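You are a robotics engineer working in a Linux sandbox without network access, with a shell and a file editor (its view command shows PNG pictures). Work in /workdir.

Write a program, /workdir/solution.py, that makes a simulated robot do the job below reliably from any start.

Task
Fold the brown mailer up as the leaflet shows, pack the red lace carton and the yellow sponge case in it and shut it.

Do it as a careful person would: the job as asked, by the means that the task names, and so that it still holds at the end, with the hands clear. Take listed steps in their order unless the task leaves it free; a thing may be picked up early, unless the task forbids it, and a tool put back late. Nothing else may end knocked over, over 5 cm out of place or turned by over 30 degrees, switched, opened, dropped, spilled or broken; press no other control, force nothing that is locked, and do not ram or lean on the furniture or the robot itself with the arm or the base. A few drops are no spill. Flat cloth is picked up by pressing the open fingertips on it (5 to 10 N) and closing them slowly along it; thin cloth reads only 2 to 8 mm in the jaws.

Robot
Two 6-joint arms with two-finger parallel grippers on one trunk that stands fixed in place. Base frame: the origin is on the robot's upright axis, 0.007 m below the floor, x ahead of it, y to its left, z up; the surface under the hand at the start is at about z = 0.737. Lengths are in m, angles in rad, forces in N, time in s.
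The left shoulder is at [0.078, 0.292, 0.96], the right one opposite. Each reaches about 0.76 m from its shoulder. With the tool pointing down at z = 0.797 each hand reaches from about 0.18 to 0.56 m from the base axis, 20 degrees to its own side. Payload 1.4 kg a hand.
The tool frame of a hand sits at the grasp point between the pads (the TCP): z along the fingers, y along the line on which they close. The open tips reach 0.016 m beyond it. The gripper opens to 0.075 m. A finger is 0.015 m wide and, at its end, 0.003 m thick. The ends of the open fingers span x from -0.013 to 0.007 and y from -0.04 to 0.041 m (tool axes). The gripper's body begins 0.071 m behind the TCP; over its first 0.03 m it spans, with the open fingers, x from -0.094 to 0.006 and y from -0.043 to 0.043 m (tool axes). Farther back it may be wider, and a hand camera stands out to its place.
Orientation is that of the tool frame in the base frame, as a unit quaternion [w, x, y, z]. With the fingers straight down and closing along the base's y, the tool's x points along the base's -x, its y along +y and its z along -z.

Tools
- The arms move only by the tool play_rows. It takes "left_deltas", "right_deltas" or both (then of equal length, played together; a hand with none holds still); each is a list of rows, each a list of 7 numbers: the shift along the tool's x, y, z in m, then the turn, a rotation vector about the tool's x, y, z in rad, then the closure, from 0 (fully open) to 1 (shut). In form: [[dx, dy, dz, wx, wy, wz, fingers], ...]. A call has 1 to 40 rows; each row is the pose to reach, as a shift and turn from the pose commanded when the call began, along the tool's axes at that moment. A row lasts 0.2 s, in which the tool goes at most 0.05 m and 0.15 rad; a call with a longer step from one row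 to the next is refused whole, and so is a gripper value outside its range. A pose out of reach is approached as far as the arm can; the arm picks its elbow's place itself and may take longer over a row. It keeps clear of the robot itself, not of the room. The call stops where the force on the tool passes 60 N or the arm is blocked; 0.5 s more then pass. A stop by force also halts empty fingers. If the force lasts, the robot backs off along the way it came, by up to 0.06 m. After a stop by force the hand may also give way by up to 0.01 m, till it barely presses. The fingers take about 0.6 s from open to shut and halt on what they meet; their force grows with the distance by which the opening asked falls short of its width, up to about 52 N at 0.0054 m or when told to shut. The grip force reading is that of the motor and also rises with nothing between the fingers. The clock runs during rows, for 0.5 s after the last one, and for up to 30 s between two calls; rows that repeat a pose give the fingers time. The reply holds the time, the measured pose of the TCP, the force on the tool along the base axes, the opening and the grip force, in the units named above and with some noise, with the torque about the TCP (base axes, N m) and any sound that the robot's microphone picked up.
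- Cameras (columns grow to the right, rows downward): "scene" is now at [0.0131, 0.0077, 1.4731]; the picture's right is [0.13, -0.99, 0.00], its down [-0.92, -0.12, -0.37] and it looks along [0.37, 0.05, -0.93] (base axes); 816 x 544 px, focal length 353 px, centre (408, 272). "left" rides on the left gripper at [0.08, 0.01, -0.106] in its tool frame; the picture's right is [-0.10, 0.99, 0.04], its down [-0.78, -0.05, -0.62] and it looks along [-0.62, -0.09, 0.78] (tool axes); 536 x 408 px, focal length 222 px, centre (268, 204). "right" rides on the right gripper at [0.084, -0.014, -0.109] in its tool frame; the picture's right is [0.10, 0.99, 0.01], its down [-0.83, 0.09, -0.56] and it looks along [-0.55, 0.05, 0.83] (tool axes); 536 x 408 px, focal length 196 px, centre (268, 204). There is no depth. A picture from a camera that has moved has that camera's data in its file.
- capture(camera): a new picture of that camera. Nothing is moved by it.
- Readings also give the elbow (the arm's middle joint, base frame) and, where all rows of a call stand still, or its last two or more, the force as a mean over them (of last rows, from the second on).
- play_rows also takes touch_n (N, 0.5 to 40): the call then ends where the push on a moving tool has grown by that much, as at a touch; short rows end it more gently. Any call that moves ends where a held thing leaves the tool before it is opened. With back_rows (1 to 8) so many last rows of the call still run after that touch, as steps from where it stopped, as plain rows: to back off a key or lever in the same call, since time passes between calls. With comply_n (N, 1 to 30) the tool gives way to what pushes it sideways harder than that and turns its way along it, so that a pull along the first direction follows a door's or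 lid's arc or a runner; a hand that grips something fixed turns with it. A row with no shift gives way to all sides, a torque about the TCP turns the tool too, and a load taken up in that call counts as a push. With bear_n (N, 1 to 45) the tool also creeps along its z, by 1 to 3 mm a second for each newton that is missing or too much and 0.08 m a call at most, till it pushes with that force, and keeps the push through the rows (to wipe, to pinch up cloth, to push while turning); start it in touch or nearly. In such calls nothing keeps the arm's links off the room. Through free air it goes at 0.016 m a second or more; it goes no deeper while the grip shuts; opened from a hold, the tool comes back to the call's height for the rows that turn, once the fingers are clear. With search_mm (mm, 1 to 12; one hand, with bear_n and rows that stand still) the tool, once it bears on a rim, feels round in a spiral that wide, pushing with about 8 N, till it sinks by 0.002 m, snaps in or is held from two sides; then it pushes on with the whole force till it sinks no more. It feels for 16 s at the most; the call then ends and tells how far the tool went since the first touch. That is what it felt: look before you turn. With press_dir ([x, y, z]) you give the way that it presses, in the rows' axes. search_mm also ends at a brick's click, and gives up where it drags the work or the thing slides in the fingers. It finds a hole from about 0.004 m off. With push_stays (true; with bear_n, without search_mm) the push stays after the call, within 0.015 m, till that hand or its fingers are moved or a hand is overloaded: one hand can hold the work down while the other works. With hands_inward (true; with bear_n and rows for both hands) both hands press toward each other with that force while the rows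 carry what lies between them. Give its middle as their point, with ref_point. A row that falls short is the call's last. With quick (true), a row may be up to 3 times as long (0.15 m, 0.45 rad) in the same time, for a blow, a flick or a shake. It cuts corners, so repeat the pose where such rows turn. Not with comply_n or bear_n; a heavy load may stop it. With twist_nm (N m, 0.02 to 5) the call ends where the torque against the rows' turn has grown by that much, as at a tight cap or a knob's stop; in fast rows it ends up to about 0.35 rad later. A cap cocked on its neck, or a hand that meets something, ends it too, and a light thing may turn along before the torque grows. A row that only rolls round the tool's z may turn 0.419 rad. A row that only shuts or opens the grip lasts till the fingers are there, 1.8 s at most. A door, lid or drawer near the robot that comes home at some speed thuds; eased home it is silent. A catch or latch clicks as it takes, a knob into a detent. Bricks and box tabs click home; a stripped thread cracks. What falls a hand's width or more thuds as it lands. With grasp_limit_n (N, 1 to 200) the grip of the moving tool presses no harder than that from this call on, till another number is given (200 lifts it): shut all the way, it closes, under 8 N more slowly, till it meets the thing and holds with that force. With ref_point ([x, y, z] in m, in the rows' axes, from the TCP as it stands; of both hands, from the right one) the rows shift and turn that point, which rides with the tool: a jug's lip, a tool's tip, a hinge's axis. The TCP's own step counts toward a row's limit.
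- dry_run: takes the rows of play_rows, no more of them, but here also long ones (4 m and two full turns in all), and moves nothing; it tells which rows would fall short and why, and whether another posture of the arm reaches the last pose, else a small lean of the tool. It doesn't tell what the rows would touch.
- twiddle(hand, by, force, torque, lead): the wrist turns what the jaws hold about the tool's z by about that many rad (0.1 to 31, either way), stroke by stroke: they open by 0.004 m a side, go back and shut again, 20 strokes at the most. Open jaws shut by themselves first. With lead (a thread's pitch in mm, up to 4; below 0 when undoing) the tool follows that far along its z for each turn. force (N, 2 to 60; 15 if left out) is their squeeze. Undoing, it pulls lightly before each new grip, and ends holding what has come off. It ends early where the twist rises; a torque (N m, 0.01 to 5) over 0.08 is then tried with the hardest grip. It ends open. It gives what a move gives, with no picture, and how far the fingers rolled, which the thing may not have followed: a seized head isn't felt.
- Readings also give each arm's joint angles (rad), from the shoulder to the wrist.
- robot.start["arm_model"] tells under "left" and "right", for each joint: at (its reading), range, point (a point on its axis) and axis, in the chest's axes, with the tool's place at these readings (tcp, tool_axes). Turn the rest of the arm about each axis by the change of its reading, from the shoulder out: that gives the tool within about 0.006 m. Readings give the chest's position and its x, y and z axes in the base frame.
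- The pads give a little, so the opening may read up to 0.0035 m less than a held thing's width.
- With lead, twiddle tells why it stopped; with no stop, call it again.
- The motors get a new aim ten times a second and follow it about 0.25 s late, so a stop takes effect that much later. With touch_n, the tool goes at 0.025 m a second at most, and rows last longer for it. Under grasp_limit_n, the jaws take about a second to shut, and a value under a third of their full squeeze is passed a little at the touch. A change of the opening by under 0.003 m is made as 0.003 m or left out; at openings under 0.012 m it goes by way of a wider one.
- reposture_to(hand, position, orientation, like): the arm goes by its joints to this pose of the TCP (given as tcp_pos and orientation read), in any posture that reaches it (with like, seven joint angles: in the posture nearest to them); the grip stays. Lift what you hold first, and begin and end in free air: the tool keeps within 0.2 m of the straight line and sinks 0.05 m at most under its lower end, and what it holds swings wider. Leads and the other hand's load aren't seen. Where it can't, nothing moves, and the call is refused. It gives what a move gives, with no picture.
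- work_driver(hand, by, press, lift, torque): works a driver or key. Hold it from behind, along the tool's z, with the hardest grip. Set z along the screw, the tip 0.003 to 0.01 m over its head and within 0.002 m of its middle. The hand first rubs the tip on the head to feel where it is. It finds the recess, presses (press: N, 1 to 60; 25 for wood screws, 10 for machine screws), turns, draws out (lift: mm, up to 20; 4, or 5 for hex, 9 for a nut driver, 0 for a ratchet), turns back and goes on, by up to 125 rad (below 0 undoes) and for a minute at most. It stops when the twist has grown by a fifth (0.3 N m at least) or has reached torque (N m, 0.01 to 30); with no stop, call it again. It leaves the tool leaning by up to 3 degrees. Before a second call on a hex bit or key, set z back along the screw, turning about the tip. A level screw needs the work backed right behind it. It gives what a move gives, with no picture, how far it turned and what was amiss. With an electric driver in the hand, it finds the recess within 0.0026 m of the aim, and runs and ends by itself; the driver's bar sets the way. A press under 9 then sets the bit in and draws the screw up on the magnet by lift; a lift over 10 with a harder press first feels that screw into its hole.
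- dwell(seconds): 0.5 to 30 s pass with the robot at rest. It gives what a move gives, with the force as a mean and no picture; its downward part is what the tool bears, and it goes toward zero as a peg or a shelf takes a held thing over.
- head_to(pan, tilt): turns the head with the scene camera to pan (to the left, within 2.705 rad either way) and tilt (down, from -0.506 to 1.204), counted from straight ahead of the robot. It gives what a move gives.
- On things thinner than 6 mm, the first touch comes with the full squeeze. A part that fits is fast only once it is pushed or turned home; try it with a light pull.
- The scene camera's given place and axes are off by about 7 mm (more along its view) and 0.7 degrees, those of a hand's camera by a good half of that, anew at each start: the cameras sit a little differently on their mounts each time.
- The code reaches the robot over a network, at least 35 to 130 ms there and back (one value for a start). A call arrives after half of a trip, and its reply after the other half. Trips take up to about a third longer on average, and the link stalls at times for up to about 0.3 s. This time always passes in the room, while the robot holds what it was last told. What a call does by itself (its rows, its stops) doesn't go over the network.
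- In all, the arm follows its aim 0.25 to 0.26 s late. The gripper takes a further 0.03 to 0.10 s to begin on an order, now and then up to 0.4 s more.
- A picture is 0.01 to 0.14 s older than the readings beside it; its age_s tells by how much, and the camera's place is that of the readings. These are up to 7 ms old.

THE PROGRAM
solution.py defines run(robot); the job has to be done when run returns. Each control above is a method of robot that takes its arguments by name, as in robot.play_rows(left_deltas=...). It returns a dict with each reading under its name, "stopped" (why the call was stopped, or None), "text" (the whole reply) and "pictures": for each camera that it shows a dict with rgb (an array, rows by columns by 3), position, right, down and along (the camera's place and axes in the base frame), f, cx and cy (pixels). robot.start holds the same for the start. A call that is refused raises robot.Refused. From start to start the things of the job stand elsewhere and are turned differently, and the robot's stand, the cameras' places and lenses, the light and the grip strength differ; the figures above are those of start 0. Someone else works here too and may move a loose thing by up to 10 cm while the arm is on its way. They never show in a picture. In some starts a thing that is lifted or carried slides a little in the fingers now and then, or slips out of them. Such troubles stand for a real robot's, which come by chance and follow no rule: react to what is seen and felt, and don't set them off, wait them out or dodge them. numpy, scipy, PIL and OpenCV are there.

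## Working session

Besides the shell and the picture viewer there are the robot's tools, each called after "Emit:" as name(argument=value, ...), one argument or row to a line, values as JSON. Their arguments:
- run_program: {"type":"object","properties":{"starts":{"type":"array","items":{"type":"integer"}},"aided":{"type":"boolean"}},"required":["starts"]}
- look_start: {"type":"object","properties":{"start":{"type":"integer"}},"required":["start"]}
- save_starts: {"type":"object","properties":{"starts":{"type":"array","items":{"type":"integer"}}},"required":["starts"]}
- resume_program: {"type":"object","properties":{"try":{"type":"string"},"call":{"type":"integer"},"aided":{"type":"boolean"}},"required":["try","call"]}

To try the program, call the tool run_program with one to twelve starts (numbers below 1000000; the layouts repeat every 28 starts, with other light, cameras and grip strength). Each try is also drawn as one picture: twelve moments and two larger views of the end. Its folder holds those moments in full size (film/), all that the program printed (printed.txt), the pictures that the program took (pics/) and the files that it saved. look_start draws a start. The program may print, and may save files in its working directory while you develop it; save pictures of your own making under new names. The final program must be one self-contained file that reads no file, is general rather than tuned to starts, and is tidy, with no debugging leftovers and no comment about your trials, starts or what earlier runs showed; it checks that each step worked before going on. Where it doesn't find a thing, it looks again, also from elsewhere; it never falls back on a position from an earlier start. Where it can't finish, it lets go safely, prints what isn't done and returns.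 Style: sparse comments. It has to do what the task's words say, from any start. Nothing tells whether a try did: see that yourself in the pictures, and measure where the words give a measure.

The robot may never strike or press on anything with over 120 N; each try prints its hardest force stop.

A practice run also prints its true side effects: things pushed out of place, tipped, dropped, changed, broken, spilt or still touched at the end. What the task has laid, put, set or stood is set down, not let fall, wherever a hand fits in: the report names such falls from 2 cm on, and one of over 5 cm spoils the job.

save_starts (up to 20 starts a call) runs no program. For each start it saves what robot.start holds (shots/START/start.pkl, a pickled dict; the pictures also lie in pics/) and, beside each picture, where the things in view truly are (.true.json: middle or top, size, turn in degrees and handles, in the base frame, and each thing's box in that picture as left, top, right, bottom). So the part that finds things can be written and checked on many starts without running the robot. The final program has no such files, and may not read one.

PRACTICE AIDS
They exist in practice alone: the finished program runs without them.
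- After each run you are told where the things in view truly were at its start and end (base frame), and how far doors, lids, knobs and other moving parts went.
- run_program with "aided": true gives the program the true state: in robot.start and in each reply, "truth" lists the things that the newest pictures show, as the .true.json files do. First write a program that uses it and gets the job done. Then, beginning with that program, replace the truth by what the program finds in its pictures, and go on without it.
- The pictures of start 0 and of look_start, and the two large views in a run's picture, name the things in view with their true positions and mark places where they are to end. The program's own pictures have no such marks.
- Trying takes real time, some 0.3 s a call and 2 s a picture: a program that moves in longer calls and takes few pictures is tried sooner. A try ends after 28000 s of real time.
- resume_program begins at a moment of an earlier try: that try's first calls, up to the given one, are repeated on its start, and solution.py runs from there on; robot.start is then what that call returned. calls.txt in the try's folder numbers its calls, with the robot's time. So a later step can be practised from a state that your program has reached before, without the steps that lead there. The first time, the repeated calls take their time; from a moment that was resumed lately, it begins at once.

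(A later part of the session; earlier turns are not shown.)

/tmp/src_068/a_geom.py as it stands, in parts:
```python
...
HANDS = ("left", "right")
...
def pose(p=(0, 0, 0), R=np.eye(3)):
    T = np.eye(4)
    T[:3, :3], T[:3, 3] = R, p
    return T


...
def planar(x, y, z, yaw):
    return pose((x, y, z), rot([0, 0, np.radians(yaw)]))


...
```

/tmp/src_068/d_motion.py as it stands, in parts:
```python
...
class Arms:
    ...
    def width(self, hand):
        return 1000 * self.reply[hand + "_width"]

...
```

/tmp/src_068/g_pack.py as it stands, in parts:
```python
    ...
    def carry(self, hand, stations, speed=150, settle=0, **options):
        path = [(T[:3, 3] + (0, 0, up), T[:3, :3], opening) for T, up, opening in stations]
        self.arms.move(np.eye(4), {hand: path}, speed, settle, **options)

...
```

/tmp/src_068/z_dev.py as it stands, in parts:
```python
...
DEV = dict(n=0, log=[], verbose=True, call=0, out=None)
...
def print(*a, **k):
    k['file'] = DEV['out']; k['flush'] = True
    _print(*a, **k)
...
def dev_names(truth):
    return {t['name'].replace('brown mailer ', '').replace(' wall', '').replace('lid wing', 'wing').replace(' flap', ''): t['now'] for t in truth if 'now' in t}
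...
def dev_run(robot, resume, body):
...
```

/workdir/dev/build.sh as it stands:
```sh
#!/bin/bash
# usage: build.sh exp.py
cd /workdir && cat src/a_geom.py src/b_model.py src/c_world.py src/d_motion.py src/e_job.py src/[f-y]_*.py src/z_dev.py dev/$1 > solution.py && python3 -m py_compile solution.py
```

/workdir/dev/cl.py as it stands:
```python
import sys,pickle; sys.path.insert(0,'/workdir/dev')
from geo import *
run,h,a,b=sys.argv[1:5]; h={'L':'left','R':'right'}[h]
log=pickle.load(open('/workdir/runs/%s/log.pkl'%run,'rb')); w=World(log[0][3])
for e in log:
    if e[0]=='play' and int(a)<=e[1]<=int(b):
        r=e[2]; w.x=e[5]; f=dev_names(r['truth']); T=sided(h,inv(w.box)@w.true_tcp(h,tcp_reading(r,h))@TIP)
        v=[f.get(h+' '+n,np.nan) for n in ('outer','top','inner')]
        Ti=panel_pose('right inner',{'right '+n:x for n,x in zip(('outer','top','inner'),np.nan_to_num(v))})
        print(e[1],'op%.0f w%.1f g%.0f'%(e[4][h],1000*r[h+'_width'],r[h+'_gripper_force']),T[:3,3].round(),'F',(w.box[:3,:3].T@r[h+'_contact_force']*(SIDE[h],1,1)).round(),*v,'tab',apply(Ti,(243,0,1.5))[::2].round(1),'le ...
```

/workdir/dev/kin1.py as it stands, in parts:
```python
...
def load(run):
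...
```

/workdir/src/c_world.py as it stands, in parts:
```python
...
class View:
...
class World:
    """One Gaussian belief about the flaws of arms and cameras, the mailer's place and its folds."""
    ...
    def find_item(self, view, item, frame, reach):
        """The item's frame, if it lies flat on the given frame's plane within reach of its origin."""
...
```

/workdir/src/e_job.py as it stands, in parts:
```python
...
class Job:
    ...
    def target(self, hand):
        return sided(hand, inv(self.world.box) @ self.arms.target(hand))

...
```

```bash
cd /workdir && python3 dev/cl.py 072_start1 R 126 139; echo; python3 dev/cl.py 072_start2 L 127 135; echo; python3 dev/cl.py 072_start10 R 141 150; for f in runs/065*/log.txt runs/072*/log.txt; do echo -n "$(dirname $f | cut -d/ -f2): "; python3 - $f <<'EOF'
import sys,re
L=open(sys.argv[1]).read().split('\n'); out=[]
for l in L:
    m=re.match(r'== (8|9|10) .* (\d+)$',l)
    if m: out.append(int(m[2]))
print([b-a for a,b in zip(out,out[1:])],end='; ')
EOF
done
```

```text
126 op34 w31.9 g3 [91. 12. 31.] F [ 2. -1.  2.] 90.3 55.0 93.2 tab [68.5 13. ] lean14 
127 op34 w33.0 g1 [92. 11. 27.] F [-0.  1.  2.] 88.6 55.3 94.7 tab [70.5 13.1] lean13 
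128 op12 w10.9 g15 [102.  11.  23.] F [ 2. -2. -0.] 90.3 57.7 119.4 tab [99.3  3.3] lean0 
129 op0 w8.1 g54 [103.  11.  23.] F [-5.  4.  0.] 90.4 58.0 121.5 tab [102.    3.2] lean0 
130 op13 w13.4 g2 [104.  17.  28.] F [-1. -1.  1.] 90.3 54.2 119.7 tab [95.9  3.9] lean1 
131 op13 w11.2 g3 [105.  19.  24.] F [ 1. -2.  4.] 90.4 55.8 121.0 tab [99.   3.5] lean0 
132 op0 w8.7 g25 [106.  19.  24.] F [-1. -3.  8.] 90.4 58.5 121.0 tab [101.9   3.1] lean0 
133 op0 w8.7 g25 [106.  18.  21.] F [ 1. -9. 23.] 90.4 59.2 120.3 tab [101.9   3. ] lean0 
134 op0 w8.7 g26 [107.  17.  19.] F [  2. -11.  27.] 90.4 59.8 119.8 tab [102.   3.] lean-0 
135 op12 w11.8 g1 [106.  16.  17.] F [ 3. -9. 27.] 90.4 68.8 109.0 tab [99.5  2. ] lean-0 
136 op0 w10.1 g14 [107.  16.  16.] F [ 1. -5. 27.] 90.4 68.7 109.8 tab [100.3   2. ] lean0 
137 op0 w10.1 g13 [107.  14.  14.] F [ 2. -3. 27.] 90.4 68.7 109.8 tab [100.3   2. ] lean0 
138 op0 w10.1 g13 [109.  14.  12.] F [  4. -15.  40.] 90.4 68.8 109.9 tab [100.5   2. ] lean-0 
139 op12 w13.2 g0 [107.  14.  13.] F [-0. -7. 32.] 89.8 69.8 108.8 tab [100.3   2. ] lean-0 

127 op12 w12.0 g5 [97. 14. 25.] F [-1. -1. -0.] 89.7 69.8 106.2 tab [97.4  2.2] lean1 
128 op12 w12.0 g4 [100.  13.  24.] F [-2.  1.  2.] 89.7 69.8 106.2 tab [97.4  2.2] lean1 
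129 op0 w8.4 g49 [101.  13.  24.] F [-4.  2. -0.] 90.0 69.0 111.0 tab [102.   2.] lean1 
130 op13 w12.9 g3 [104.  17.  29.] F [-2.  1.  0.] 89.6 70.4 104.7 tab [96.4  2.2] lean1 
131 op13 w13.2 g4 [105.  19.  26.] F [ 3. -4.  6.] 89.6 70.3 104.8 tab [96.4  2.2] lean0 
132 op0 w9.0 g19 [106.  20.  24.] F [ 2. -2.  6.] 90.2 75.0 105.2 tab [102.    1.3] lean0 
133 op0 w9.0 g20 [106.  19.  21.] F [ 1. -5. 20.] 90.4 76.0 104.3 tab [102.    1.2] lean-0 
134 op0 w9.3 g20 [107.  19.  20.] F [ 3. -9. 24.] 90.4 77.4 102.9 tab [102.   1.] lean-0 
135 op12 w12.3 g0 [106.  17.  16.] F [-1. -2. 22.] 89.5 91.9 87.4 tab [100.7  -0.6] lean0 click

141 op12 w12.0 g0 [102.  11.  23.] F [-2.  1. -0.] 89.8 69.6 108.3 tab [99.6  2. ] lean1 
142 op12 w12.0 g0 [102.  11.  23.] F [ 1. -1.  0.] 89.8 69.6 108.2 tab [99.4  2. ] lean1 
143 op12 w12.0 g0 [102.   9.  23.] F [ 0. -1. -0.] 89.8 69.6 108.2 tab [99.4  2. ] lean1 
144 op0 w8.3 g59 [104.  10.  23.] F [-1.  1.  0.] 90.0 68.4 111.6 tab [102.    2.1] lean0 
145 op13 w12.0 g7 [102.  13.  25.] F [-1. -3.  3.] 89.7 69.8 106.3 tab [97.5  2.2] lean1 
146 op13 w12.0 g7 [102.  17.  23.] F [ 2. -6.  3.] 89.7 69.7 106.5 tab [97.6  2.2] lean1 
147 op0 w11.7 g6 [103.  17.  22.] F [-2. -3.  8.] 89.7 69.6 106.6 tab [97.6  2.2] lean1 
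148 op0 w11.7 g6 [103.  17.  20.] F [-1. -6. 14.] 89.7 69.6 106.7 tab [97.7  2.2] lean1 
149 op0 w11.7 g7 [105.  17.  17.] F [ 1. -4. 16.] 89.9 69.6 106.9 tab [98.   2.1] lean1 
150 op12 w11.7 g6 [107.  14.  13.] F [ 2. -3. 27.] 89.8 69.8 106.8 tab [98.1  2.1] lean0 
065_start0: [25, 20]; 065_start22: [24, 19]; 065_start23: [28, 19]; 065_start4: [26, 23]; 065_start5: [38, 26]; 072_start1: []; 072_start10: [25, 50]; 072_start2: [25, 20]; 072_start3: []; 072_start6: [25, 20]; 072_start7: []; 
```

```bash
cd /workdir && cat > dev/tops.py <<'EOF'
import sys,pickle,glob; sys.path.insert(0,'/workdir/dev')
from geo import *
for d in sorted(glob.glob('/workdir/runs/*')):
    if int(d.split('/')[-1][:3])<int(sys.argv[1]): continue
    try: log=pickle.load(open(d+'/log.pkl','rb'))
    except Exception: continue
    if not any(l.startswith('== 8') or l.startswith('== 9') for l in open(d+'/log.txt')): continue
    f={}; seen=set(); out=''
    for e in log:
        if e[0]!='play' or 'truth' not in e[2]: continue
        r=e[2]; f.update(dev_names(r['truth']))
        for h in HANDS:
            t,i=f.get(h+' top',0),f.get(h+' inner',0)
            if t+i>120 and (h,0) not in seen: seen.add((h,0)); out+=' | %s#%d f%.0f b%.0f fe%.0f be%.0f %.0f/%.0f'%(h[0],e[1],f.get('front',0),f.get('back',0),f.get(h+' front ear',0),f.get(h+' back ear',0),t,i)
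            if t+i>178 and e[4][h]==0 and (h,1) not in seen: seen.add((h,1)); out+=' > %.0f/%.0f'%(t,i)
            if t>85 and (h,1) in seen and (h,2) not in seen: seen.add((h,2)); out+=' click#%d'%e[1]
    print(d.split('/')[-1],out)
EOF
python3 dev/tops.py 40
```

```text
056_start13  | r#163 f84 b87 fe90 be90 79/70 > 68/112 click#173 | l#186 f88 b87 fe90 be90 99/50 > 72/108 click#196
056_start26 
060_start5  | l#127 f85 b86 fe90 be90 92/55 > 68/112 click#147 | r#159 f88 b86 fe90 be90 99/51 > 70/110 click#179
060_start8  | l#127 f82 b87 fe93 be90 75/73 > 70/110 click#145 | r#157 f88 b88 fe90 be90 99/51 > 70/110 click#177
061_start5  | l#126 f85 b86 fe90 be90 90/60 > 68/112 click#141 | r#151 f88 b87 fe90 be90 99/50 > 70/110 click#172
061_start8  | l#126 f85 b87 fe90 be90 92/54 > 68/112 click#154 | r#165 f88 b87 fe90 be90 99/50 > 79/102
062_start24  | l#126 f86 b87 fe91 be90 99/49 > 69/111 click#136 | r#147 f88 b87 fe90 be90 99/44 > 70/110 click#155
062_start4  | l#126 f82 b87 fe93 be90 77/69 > 69/111 click#135
062_start5  | l#126 f85 b86 fe92 be90 55/91 > 60/120
062_start8  | l#126 f86 b87 fe93 be90 65/82 > 70/110 click#139 | r#150 f86 b88 fe90 be90 99/50 > 71/109 click#158
065_start0  | r#126 f85 b86 fe92 be90 98/49 > 68/112 click#134 | l#146 f88 b86 fe90 be90 99/52 > 70/110 click#155
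065_start22  | r#126 f86 b87 fe92 be90 99/48 > 69/111 click#134 | l#145 f88 b87 fe90 be90 99/44 > 69/111 click#153
065_start23  | l#136 f85 b88 fe92 be90 99/44 > 70/110 click#148 | r#159 f88 b88 fe90 be90 99/49 > 69/111 click#167
065_start4  | l#136 f85 b88 fe89 be90 98/47 > 80/100 click#146 | r#157 f88 b88 fe90 be90 100/46 > 70/110 click#169
065_start5  | l#126 f85 b86 fe92 be90 57/91 > 58/121 click#148 | r#159 f88 b86 fe90 be90 99/52 > 68/112 click#174
072_start1  | r#126 f86 b88 fe92 be90 55/93 > 58/122
072_start10  | l#120 f86 b86 fe91 be90 99/47 > 68/112 click#129 | r#140 f88 b86 fe90 be90 99/48 > 68/112 click#179
072_start2  | l#126 f85 b86 fe90 be90 99/48 > 69/111 click#135 | r#146 f88 b86 fe90 be90 99/48 > 69/111 click#155
072_start3  | l#144 f85 b85 fe92 be90 58/88 > 58/122
072_start6  | r#126 f85 b87 fe90 be90 98/49 > 69/111 click#135 | l#146 f88 b87 fe90 be90 99/48 > 70/110 click#155
```

```bash
cd /workdir && grep -o "front=[0-9]*" <(grep "^#" runs/072_start7/log.txt) | tr '\n' ' '; echo; awk '/== 6/,0' runs/072_start7/log.txt | sed -n 8,22p | cut -c1-200; python3 -c "
import cv2,numpy as np
d='runs/072_start7/'
ims=[cv2.resize(cv2.imread(d+'seen_%02d.jpg'%i)[110:300,300:620],None,fx=2.2,fy=2.2) for i in (27,34)]
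cv2.imwrite('pics/a.jpg',np.hstack(ims))"
```

```text
front=53 front=32 front=28 front=73 front=148 front=86 front=93 front=150 front=89 front=93 front=151 front=90 front=92 front=150 front=90 
#95 t205 | L [-106,70,51] e[-1,1,0] F[-3,-4,0] w40 
#96 t207 | L [-106,70,51] e[-1,1,0] F[3,2,1] w2 Lbe=91
#97 t209 | L [-112,57,52] e[-3,0,-1] F[3,4,-1] w2 BOX[0.4,-0.044,0.738] -79.0 0 
#98 t212 | L [-105,54,102] e[0,2,-1] F[3,4,-1] w40 BOX[0.404,-0.046,0.738] -88.0 0 Lbe=88
#99 t214 | L [-215,-11,112] e[0,-1,2] F[2,4,1] w0 
  TRUE [0.404, -0.046, 0.738] -88.0 tilt 0 Lbe=88 Rfe=1 Rbe=87
  seen 26 scene 236 of 354 [411.9 -48.1 730.7 -87.3] front=28 back=43 lid=-3 tuck=-2 Lbe=88 Lwing=-1 Louter=-1 Ltop=1 Rbe=88 Router=-2 Rtop=1
#101 t218 | L [-83,-130,71] e[-3,0,1] F[-3,-2,0] w0 
#102 t220 | R [19,32,12] e[-1,4,0] F[-1,0,2] w0 
#103 t223 | R [22,21,-4] e[-16,35,22] F[2,5,39] w0 
#104 t224 | L [-61,-140,6] e[-1,1,1] F[0,-1,2] w0 
#105 t228 | L [-62,-83,42] e[-3,-16,-12] F[-2,-6,-2] w0 front=73
#106 t236 | L [-63,-36,24] e[1,-9,0] F[-1,-10,13] w0 front=148 Lfe=-34 Rfe=-34
#107 t238 | L [-61,-106,90] e[-1,1,0] F[4,2,-2] w0 front=86 Lfe=-15 Rfe=-15
#108 t242 | L [-215,-1,110] e[0,-1,0] F[-2,-4,-1] w0 
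```

View /workdir/pics/a.jpg

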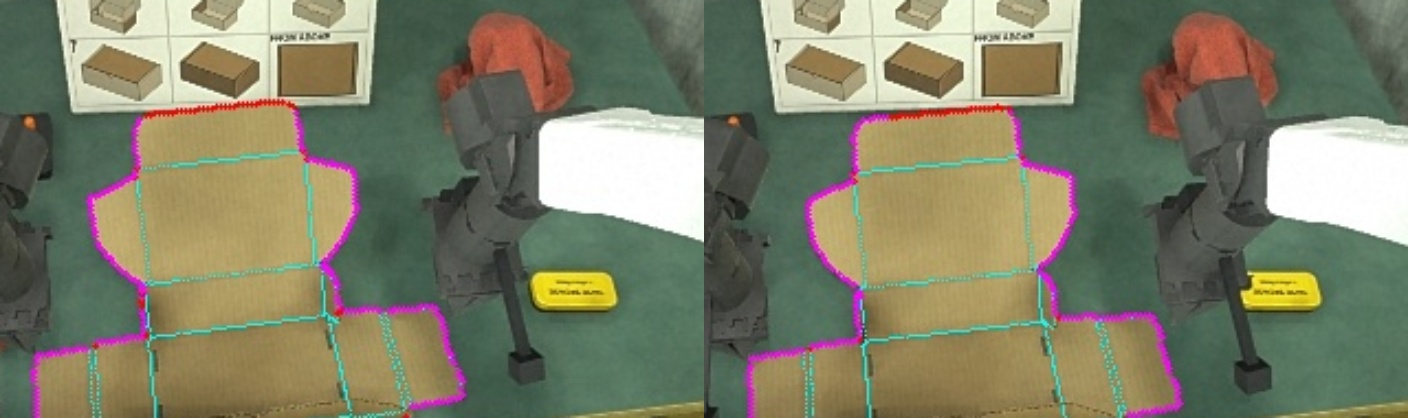

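```bash
cd /workdir && python3 -c "
import cv2,numpy as np
d='runs/072_start7/'
ims=[cv2.resize(cv2.imread(d+'seen_%02d.jpg'%i)[230:370,290:560],None,fx=3,fy=3) for i in (27,)]
cv2.imwrite('pics/a.jpg',np.hstack(ims))"
```

```text
(no output)
```

View /workdir/pics/a.jpg

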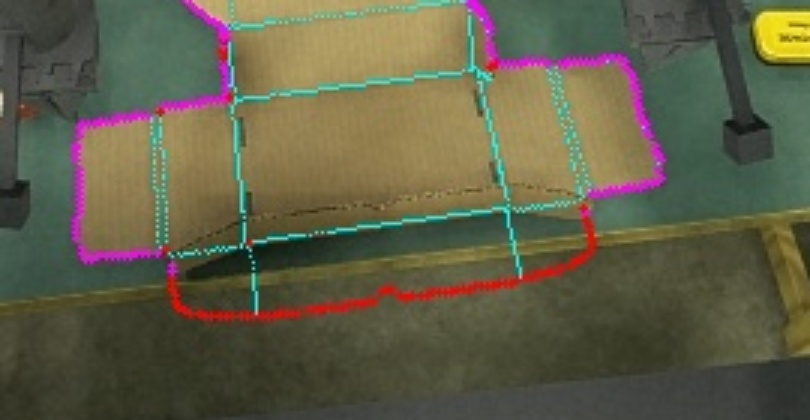

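```bash
cd /workdir && dev/lg 072_start2 10 10 | cut -c1-150; dev/lg 072_start10 10 22 | cut -c1-150; python3 - <<'EOF'
import pickle
for run in ('072_start10','072_start6','068_start0'):
    log=pickle.load(open('/workdir/runs/%s/log.pkl'%run,'rb'))
    out=[]
    for e in log:
        if e[0]=='play':
            for h in ('left','right'):
                if e[4][h]==0 and e[2][h+'_width']>0.03: out.append('#%d w%.1f g%.1f'%(e[1],1000*e[2][h+'_width'],e[2][h+'_gripper_force']))
    print(run,*out[:12])
EOF
```

```text
== 10 pack the carton after call 159
#160 t348 | L [-353,-207,228] e[-3,1,0] F[1,2,1] w0 | R [287,-166,228] e[-1,2,1] F[-2,2,1] w0 
  TRUE [0.397, -0.039, 0.732] -93.0 tilt 0
  TRUE [0.397, -0.039, 0.732] -93.0 tilt 0
  seen 32 scene 315 of 375 [395.6 -41.3 732.1 -93.4] lid=-2 tuck=-2 Lwing=1 Rwing=-2
item carton [-328.   -88.2]
#163 t350 | L [-329,-88,159] e[-1,0,-1] F[0,-4,-1] w75 
#164 t354 | L [-327,-88,87] e[1,0,-1] F[-1,-2,0] w75 
  TRUE [0.397, -0.039, 0.732] -93.0 tilt 0
#166 t357 | L [-214,-22,110] e[0,0,0] F[-3,-5,0] w0 | R [215,1,111] e[0,-1,1] F[2,-5,0] w0 
== 10 pack the carton after call 183
#184 t394 | L [-364,-186,233] e[-1,4,-2] F[1,1,-1] w0 | R [277,-169,237] e[1,0,1] F[-2,0,-2] w0 
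  TRUE [0.377, -0.057, 0.722] -93.0 tilt 0
  TRUE [0.377, -0.057, 0.722] -93.0 tilt 0
  seen 32 scene 296 of 334 [384.  -52.1 724.3 -92.7] tuck=-2
item carton [-340.6   33.4]
#187 t397 | L [-341,34,156] e[0,1,-4] F[0,-6,-1] w75 
#188 t400 | L [-340,33,85] e[0,0,-3] F[1,0,2] w75 
  TRUE [0.377, -0.057, 0.722] -93.0 tilt 0
#190 t402 | L [-343,32,5] e[0,-3,-3] F[1,-2,2] w75 
#191 t406 | L [-343,32,5] e[0,-3,-3] F[0,-1,0] w40  heard: crack
#192 t407 | L [-342,32,18] e[1,-3,-5] F[-1,0,-2] w40 
#193 t410 | L [-188,-13,22] e[2,-3,-3] F[-3,-3,2] w40 
#194 t411 | L [-160,-13,80] e[0,-3,-5] F[-1,-1,-2] w40 
#195 t413 | L [-39,-5,83] e[1,-5,-2] F[-5,-4,0] w40 
#196 t414 | L [-40,-1,53] e[0,-6,-2] F[1,-1,2] w40 
#197 t415 | L [-40,0,17] e[0,-5,-1] F[-3,-3,3] w40 
#198 t416 | L [-41,5,13] e[-1,-6,-2] F[-4,-4,2] w40 
#199 t416 | L [-41,5,9] e[-1,-6,0] F[-3,-4,5] w40 
#200 t418 | L [-40,6,7] e[0,-5,-2] F[-2,-2,1] w53 
#201 t420 | L [-40,-8,96] e[0,-4,-3] F[4,3,-2] w53 
#202 t422 | L [-215,-22,109] e[0,-2,-1] F[3,6,0] w23 | R [220,-5,104] e[4,-5,-6] F[1,-3,1] w0 
072_start10 #191 w39.8 g4.0 #192 w39.8 g4.2 #193 w39.8 g4.3 #194 w39.8 g4.5 #195 w39.8 g4.0 #196 w39.8 g4.2 #197 w39.8 g3.9 #198 w39.8 g3.7 #199 w39.8 g4.3 #216 w47.6 g6.3 #217 w47.6 g5.8 #218 w47.6 g5.9
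072_start6 #167 w45.4 g2.5 #168 w45.4 g2.5 #169 w45.4 g2.2 #170 w45.4 g2.2 #182 w44.8 g4.5 #183 w44.8 g4.8 #184 w44.8 g4.4 #185 w44.8 g3.8 #186 w44.8 g4.2 #187 w44.8 g4.2 #188 w44.8 g4.0 #189 w44.8 g4.4
068_start0 #167 w44.7 g3.5 #168 w44.7 g4.1 #169 w44.7 g3.5 #170 w44.7 g3.8 #182 w45.3 g1.7 #183 w45.3 g1.1 #184 w45.3 g1.2 #185 w45.3 g1.0 #186 w45.3 g1.5 #187 w45.3 g1.5 #188 w45.3 g1.9 #189 w45.3 g0.6
```

```bash
cd /workdir && python3 - <<'EOF'
import pickle,glob,re,json
for d in sorted(glob.glob('/workdir/runs/*')):
    try: log=pickle.load(open(d+'/log.pkl','rb')); txt=open(d+'/log.txt').read()
    except Exception: continue
    out=[]; last={}
    for e in log:
        if e[0]=='play' and '#%d '%e[1] in txt:
            for h in ('left','right'):
                g=e[4][h]<1000*e[2][h+'_width']-1.5 and 0.034<e[2][h+'_width']<0.049 and e[2][h+'_tcp_pos'][2]<0.77 and abs(e[2][h+'_tcp_pos'][1])>0.22
                if g and not last.get(h): out.append('#%d op%.0f w%.1f g%.1f%s'%(e[1],e[4][h],1000*e[2][h+'_width'],e[2][h+'_gripper_force'],' CRACK'*('crack' in e[2]['text'])))
                last[h]=g
    if out: print(d.split('/')[-1],*out[:5])
S=set()
for f in glob.glob('/workdir/shots/*/pics/*scene.true.json'):
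    t=json.load(open(f)); t=t if isinstance(t,list) else t.get('things',t)
    for x in t:
        if 'carton' in x['name'] or 'case' in x['name']: S.add((x['name'],tuple(x.get('size',()))))
print(S)
EOF
grep -n "grasp_limit" /tmp/src_056/g_pack.py /tmp/src_062/g_pack.py; grep -n "" runs/072_start10/calls.txt | sed -n 215,222p | cut -c1-200
```

```text
048_start13 #174 op0 w47.3 g11.5
049_start13 #200 op0 w44.9 g11.1
056_start13 #205 op0 w44.9 g10.9 #224 op0 w47.8 g11.4
060_start5 #190 op0 w45.6 g11.4 #207 op0 w48.2 g12.0
060_start8 #188 op0 w45.4 g9.0
062_start24 #166 op0 w45.1 g11.9 #180 op0 w45.1 g12.6 #202 op0 w47.7 g12.4
062_start8 #169 op0 w45.1 g12.1 #191 op0 w47.7 g11.0 #205 op0 w48.0 g10.1
065_start0 #166 op0 w38.5 g4.9 CRACK #176 op0 w37.0 g5.3 #186 op0 w37.0 g5.5 #196 op0 w35.9 g6.9 #206 op0 w35.2 g6.2
065_start22 #171 op0 w44.9 g13.0 #193 op0 w47.6 g11.7
065_start23 #178 op0 w44.9 g12.5 #212 op0 w47.3 g12.0
065_start4 #180 op0 w45.3 g11.3 #202 op0 w47.6 g6.2 #205 op0 w47.8 g6.3 #216 op0 w47.4 g9.9
065_start5 #185 op0 w45.5 g12.3 #207 op0 w47.7 g11.6
066_start0 #166 op0 w43.1 g3.7 #169 op0 w43.1 g4.0 #180 op0 w41.8 g4.2 CRACK
067_start0 #176 op0 w41.8 g4.6 CRACK
068_start0 #167 op0 w44.7 g3.5 #170 op0 w44.7 g3.8 #182 op0 w45.3 g1.7 #205 op0 w48.0 g5.1
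072_start10 #191 op0 w39.8 g4.0 CRACK #216 op0 w47.6 g6.3
072_start6 #167 op0 w45.4 g2.5 #182 op0 w44.8 g4.5 #205 op0 w47.7 g6.3
{('yellow sponge case', (0.096, 0.048, 0.018)), ('red lace carton', (0.11, 0.046, 0.018))}
/tmp/src_056/g_pack.py:44:        self.carry(hand, [(grasp, 0, 0)], settle=5, grasp_limit_n=9)
/tmp/src_056/g_pack.py:80:            self.go(hand, [REST], grasp_limit_n=200)
/tmp/src_062/g_pack.py:31:        self.carry(hand, [(grasp, 0, 0)], settle=5, grasp_limit_n=9)
/tmp/src_062/g_pack.py:66:            self.go(hand, [REST], grasp_limit_n=200)
215:215 433.7 s play_rows
216:216 438.3 s play_rows
217:217 439.1 s play_rows
218:218 441.9 s play_rows
219:219 443.2 s play_rows
220:220 444.8 s play_rows
221:221 445.8 s play_rows
222:222 447.3 s play_rows
```

```bash
cd /workdir && cat > dev/x_g.py <<'EOF'
def run(robot):
    def b(j):
        DEV['verbose']=False
        h='left'; T=j.arms.target(h); G=pose((0,0,-80))@T
        j.carry(h,[(G,40,75),(G,0,75)],100)
        for lim in (200,2):
          for frm in (75,54):
            for ask in (45,44.5,44,44):
                j.carry(h,[(G,0,frm)],settle=2,grasp_limit_n=200); w0=j.arms.width(h)
                j.carry(h,[(G,0,ask)],settle=4,grasp_limit_n=lim)
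                r=j.arms.reply; s='lim %d from %.1f ask %.1f w%.1f g%.1f'%(lim,w0,ask,j.arms.width(h),r[h+'_gripper_force'])
                j.carry(h,[(G,15,ask)],100); r=j.arms.reply
                print(s,'up w%.1f g%.1f'%(j.arms.width(h),r[h+'_gripper_force']),[t['centre'] for t in r['truth'] if 'carton' in t['name']])
                j.carry(h,[(G,0,ask)],60)
    dev_run(robot,('072_start10',188),b)
EOF
dev/build.sh x_g.py; ls runs/072_start2/pics | grep left | sed -n 13,16p
```

```text
070_left.json
070_left.png
195_left.json
195_left.png
```

Emit:
resume_program(
  try="072_start10",
  call=188,
  aided=true,
)

```text
start 10: the program ran to its end; ended at 500 s after 68 calls; force stops 1, the hardest at 62 N; side effects: lace carton is still touched; picture: runs/073_start10/film.png
truly, at the start (base frame, m): brown mailer middle [0.38, -0.124, 0.722], turned -82.0 degrees; red lace carton middle [0.434, 0.281, 0.729], turned 109.0 degrees; brown mailer inside top [0.384, -0.123, 0.723], turned -82.0 degrees; yellow sponge case middle [0.319, -0.49, 0.729], turned -118.0 degrees; brown mailer right inner wall middle [0.408, -0.331, 0.722], turned to 0.0 degrees (shut 90.0, open 0.0); brown mailer right wall top middle [0.404, -0.297, 0.722], turned to 0.0 degrees (shut 90.0, open 0.0); brown mailer right front ear middle [0.302, -0.271, 0.722], turned to -0.0 degrees (shut 90.0, open 0.0); brown mailer right outer wall middle [0.399, -0.263, 0.722], turned to 0.0 degrees (shut 90.0, open 0.0); brown mailer right back ear middle [0.494, -0.245, 0.722], turned to 0.0 degrees (shut 90.0, open 0.0); brown mailer left front ear middle [0.266, -0.003, 0.722], turned to -0.0 degrees (shut 90.0, open 0.0); brown mailer left wall top middle [0.357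, 0.049, 0.722], turned to 0.0 degrees (shut 90.0, open 0.0); brown mailer left inner wall middle [0.352, 0.083, 0.722], turned to 0.0 degrees (shut 90.0, open 0.0); brown mailer left outer wall middle [0.361, 0.015, 0.722], turned to 0.0 degrees (shut 90.0, open 0.0); brown mailer front wall middle [0.283, -0.137, 0.722], turned to 0.0 degrees (shut 90.0, open 0.0); brown mailer back wall middle [0.477, -0.111, 0.722], turned to -0.0 degrees (shut 90.0, open 0.0); brown mailer left back ear middle [0.458, 0.023, 0.722], turned to 0.0 degrees (shut 90.0, open 0.0)
truly, at the end (base frame, m): brown mailer middle [0.377, -0.057, 0.722], turned -93.0 degrees; red lace carton middle [0.432, 0.279, 0.73], turned 109.0 degrees; brown mailer inside top [0.381, -0.057, 0.723], turned -93.0 degrees; yellow sponge case middle [0.319, -0.49, 0.729], turned -118.0 degrees; brown mailer left outer wall middle [0.383, 0.051, 0.754], turned to 89.6 degrees (shut 90.0, open 0.0); brown mailer left back ear middle [0.42, 0.046, 0.753], turned to 89.6 degrees (shut 90.0, open 0.0); brown mailer left wall top middle [0.383, 0.048, 0.785], turned to 87.7 degrees (shut 90.0, open 0.0); brown mailer left inner wall middle [0.383, 0.044, 0.754], turned to 91.6 degrees (shut 90.0, open 0.0); brown mailer left front ear middle [0.346, 0.05, 0.753], turned to 89.6 degrees (shut 90.0, open 0.0); brown mailer left lid wing middle [0.453, 0.06, 0.851], turned to 0.4 degrees (shut 90.0, open 0.0); lace stud middle [0.708, 0.275, 0.737], turned -96.0 degrees; lace stud middle [0.703, 0.233, 0.737], turned -96.0 degrees; lace stud middle [0.712, 0.316, 0.737], turned -96.0 degrees; lace stud middle [0.699, 0.191, 0.737], turned -96.0 degrees; lace stud middle [0.695, 0.149, 0.737], turned -96.0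 degrees; brown mailer right wall top middle [0.372, -0.162, 0.785], turned to 90.8 degrees (shut 90.0, open 0.0)
truly, parts that move: brown mailer right inner wall turns from 90 (shut) to 0 (open) degrees: 0 at the start, 0 to 111.6 on the way, 88.6 at the end; brown mailer right wall top turns from 90 (shut) to 0 (open) degrees: 0 at the start, 0 to 98.9 on the way, 90.8 at the end; brown mailer right front ear turns from 90 (shut) to 0 (open) degrees: -0 at the start, -39.5 to 148.4 on the way, 89.6 at the end; brown mailer right outer wall turns from 90 (shut) to 0 (open) degrees: 0 at the start, 0 to 90.4 on the way, 89.6 at the end; brown mailer right back ear turns from 90 (shut) to 0 (open) degrees: 0 at the start, 0 to 147.9 on the way, 89.6 at the end; brown mailer left front ear turns from 90 (shut) to 0 (open) degrees: -0 at the start, -39.5 to 148 on the way, 89.6 at the end; brown mailer left wall top turns from 90 (shut) to 0 (open) degrees: 0 at the start, 0 to 99.1 on the way, 87.7 at the end; brown mailer left inner wall turns from 90 (shut) to 0 (open) degrees: 0 at the start, 0 to 111.7 on the way, 91.6 at the end
```

```bash
cd /workdir && dev/log | cut -c1-150; python3 - <<'EOF'
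import sys,pickle; sys.path.insert(0,'/workdir/dev')
from geo import *
log=pickle.load(open('/workdir/runs/072_start2/log.pkl','rb')); w=World(log[0][3]); w.hues=log[0][2]
e=[e for e in log if e[0]=='pic' and e[1]==165][0]; w.x=e[4]; v=View(e[2],e[3]['pictures'][e[2]])
print(w.hues)
p=w.find_item(v,'carton',planar(331,293,732,-10),130); print(p,w.dev_misfit)
card,table,bl=w.hues['left']; share=(v.warmth-table)/(card-table)
cv2.imwrite('/workdir/pics/a.jpg',np.hstack([v.rgb[...,::-1],np.dstack([np.clip(share*100,0,255).astype(np.uint8)]*3),cv2.resize(np.dstack([w.dev*255]*3),(408,408))]))
EOF
```

```text
/workdir/runs/073_start10
lim 200 from 74.6 ask 45.0 w45.2 g4.0 up w45.2 g4.0 [[0.429, 0.28, 0.742]]
lim 200 from 74.9 ask 44.5 w45.0 g6.4 up w45.0 g6.1 [[0.43, 0.279, 0.742]]
#199 t416 | L [-340,32,4] e[1,-1,-4] F[1,-1,0] w44  stopped in row 5 (left hand): the held thing left the tool; the commanded pose is now the measured
lim 200 from 74.9 ask 44.0 w44.2 g8.4 up w44.2 g8.8 [[0.431, 0.28, 0.747]]
#204 t422 | L [-341,34,8] e[0,1,0] F[-1,2,0] w44  stopped in row 4 (left hand): the held thing left the tool; the commanded pose is now the measured o
lim 200 from 74.9 ask 44.0 w43.7 g9.5 up w43.7 g9.2 [[0.432, 0.28, 0.744]]
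lim 200 from 53.6 ask 45.0 w44.7 g0.9 up w44.7 g0.7 [[0.431, 0.279, 0.743]]
lim 200 from 53.8 ask 44.5 w45.0 g0.2 up w45.0 g0.1 [[0.432, 0.28, 0.744]]
lim 200 from 53.8 ask 44.0 w44.5 g3.2 up w44.5 g3.2 [[0.432, 0.28, 0.743]]
lim 200 from 54.3 ask 44.0 w43.4 g8.9 up w43.4 g9.1 [[0.431, 0.28, 0.743]]
lim 2 from 74.9 ask 45.0 w45.0 g0.0 up w45.0 g0.0 [[0.432, 0.28, 0.729]]
lim 2 from 74.9 ask 44.5 w45.0 g0.0 up w45.0 g0.0 [[0.432, 0.28, 0.729]]
lim 2 from 74.9 ask 44.0 w43.4 g8.8 up w43.4 g8.8 [[0.432, 0.279, 0.743]]
lim 2 from 74.9 ask 44.0 w43.4 g8.7 up w43.4 g8.9 [[0.431, 0.279, 0.742]]
lim 2 from 54.3 ask 45.0 w44.7 g1.6 up w44.7 g1.6 [[0.432, 0.279, 0.742]]
lim 2 from 53.8 ask 44.5 w44.2 g2.1 up w44.2 g2.9 [[0.432, 0.279, 0.742]]
lim 2 from 54.1 ask 44.0 w43.4 g7.7 up w43.4 g7.7 [[0.432, 0.279, 0.742]]
#253 t497 | L [-341,32,8] e[0,-1,0] F[0,0,1] w43  stopped in row 3 (left hand): the held thing left the tool; the commanded pose is now the measured o
lim 2 from 54.6 ask 44.0 w43.4 g9.1 up w43.4 g9.1 [[0.431, 0.279, 0.742]]
{'scene': (np.float32(0.21289924), np.float32(-0.17412388), np.float32(-0.42286152)), 'left': (np.float32(0.2718718), np.float32(-0.065172665), np.float32(-0.274689)), 'right': (np.float32(0.25154132), np.float32(-0.12024926), np.float32(-0.38177818))}
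None 1
```

View /workdir/pics/a.jpg

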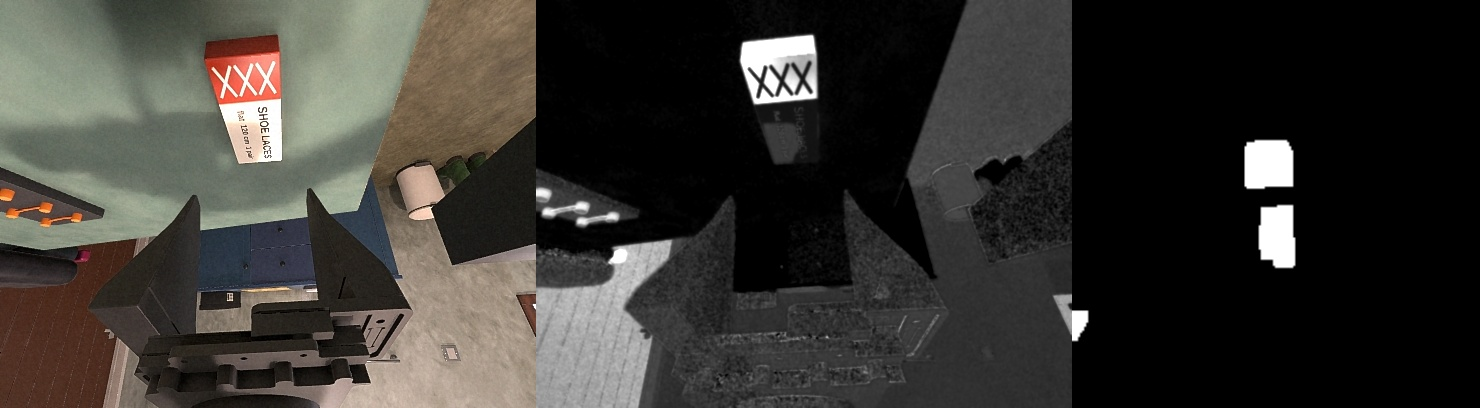

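```bash
cd /workdir && dev/lg 072_start10 '#274' 10 | cut -c1-170;  dev/lg 072_start6 '#265' 11 | cut -c1-170
```

```text
#274 t564 | R [11,-48,120] e[-1,0,-3] F[-1,2,3] w60 lid=60 tuck=66 Rwing=88
#275 t568 | L [19,67,39] e[0,-4,-3] F[-3,-7,1] w0 
#276 t569 | L [19,67,39] e[1,-4,-5] F[1,3,-2] w0 | R [12,-48,112] e[0,-4,-6] F[0,-4,1] w60 lid=63
#277 t570 | L [19,68,42] e[2,-2,-4] F[3,9,-2] w0 | R [13,-43,110] e[1,-9,-8] F[1,-4,2] w60 BOX[0.38,-0.061,0.722] -92.0 0 tuck=68
#278 t571 | L [19,71,42] e[2,2,-4] F[2,6,-2] w0 | R [13,-35,108] e[2,-14,-11] F[-2,-2,-1] w60 BOX[0.384,-0.061,0.722] -91.0 0 tuck=77
#279 t572 | L [19,71,42] e[2,6,-3] F[2,8,-2] w0 | R [13,-27,105] e[3,-20,-14] F[1,-7,3] w61 BOX[0.385,-0.06,0.722] -91.0 0 lid=62 tuck=90
#280 t573 | L [19,71,43] e[2,10,-2] F[2,10,-1] w0 | R [13,-22,107] e[4,-22,-15] F[2,-8,1] w61 lid=60 tuck=97
#281 t574 | L [19,70,43] e[3,14,0] F[1,11,1] w0 | R [13,-21,107] e[5,-24,-16] F[2,-7,3] w61 tuck=98
#282 t575 | L [19,69,43] e[3,16,1] F[0,10,1] w0 | R [12,-24,96] e[6,-23,-12] F[3,-5,13] w61 BOX[0.384,-0.06,0.722] -90.0 0 lid=64 tuck=99
#283 t576 | L [19,70,43] e[3,19,2] F[-2,14,2] w0 | R [11,-27,89] e[5,-20,-4] F[14,-10,38] w61 
#265 t529 | L [20,71,42] e[0,3,-1] F[1,10,-2] w0 | R [12,-48,113] e[-3,-6,-1] F[0,-1,4] w60 BOX[0.422,0.053,0.727] -89.0 0 lid=62
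#266 t530 | L [20,71,42] e[2,7,-1] F[0,7,-2] w0 | R [13,-41,109] e[-2,-12,-4] F[0,-5,2] w60 BOX[0.424,0.052,0.727] -88.0 0 tuck=79
#267 t531 | L [20,71,41] e[2,11,-1] F[1,9,-2] w0 | R [13,-32,109] e[0,-17,-5] F[3,-7,3] w60 BOX[0.424,0.053,0.727] -88.0 0 lid=59 tuck=92
#268 t532 | L [18,70,41] e[2,15,-1] F[1,12,-5] w0 | R [11,-24,108] e[-1,-21,-6] F[2,-9,3] w60 BOX[0.425,0.054,0.727] -87.0 0 tuck=104
#269 t533 | L [18,69,41] e[1,17,-2] F[-3,11,1] w0 | R [11,-21,108] e[-1,-21,-6] F[2,-7,3] w60 BOX[0.424,0.055,0.727] -87.0 0 lid=58 tuck=110
#270 t534 | L [19,67,41] e[1,18,-3] F[-1,10,-3] w0 | R [12,-21,108] e[-1,-20,-6] F[-2,-3,3] w60 BOX[0.423,0.054,0.727] -87.0 0 tuck=113
#271 t535 | L [19,65,41] e[1,16,-3] F[0,9,-2] w0 | R [12,-26,93] e[0,-19,-5] F[1,-4,3] w60 BOX[0.421,0.053,0.727] -87.0 0 lid=64 tuck=114
#272 t536 | L [18,64,42] e[1,14,-2] F[-1,-3,0] w0 | R [11,-30,83] e[-1,-15,-3] F[-1,-1,5] w60 BOX[0.419,0.054,0.727] -87.0 0 lid=70
#273 t538 | L [18,70,41] e[-1,1,0] F[-1,-1,0] w0 | R [10,-36,79] e[-8,8,7] F[0,0,4] w67 BOX[0.419,0.054,0.727] -88.0 0 lid=74 tuck=101
#274 t539 | L [8,84,41] e[0,0,0] F[0,-4,1] w0 | R [12,-42,73] e[-7,7,4] F[-1,2,3] w75 BOX[0.419,0.05,0.727] -88.0 0 lid=81 tuck=97
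#275 t542 | L [-159,59,169] e[1,-1,-1] F[-1,8,-1] w0 
```

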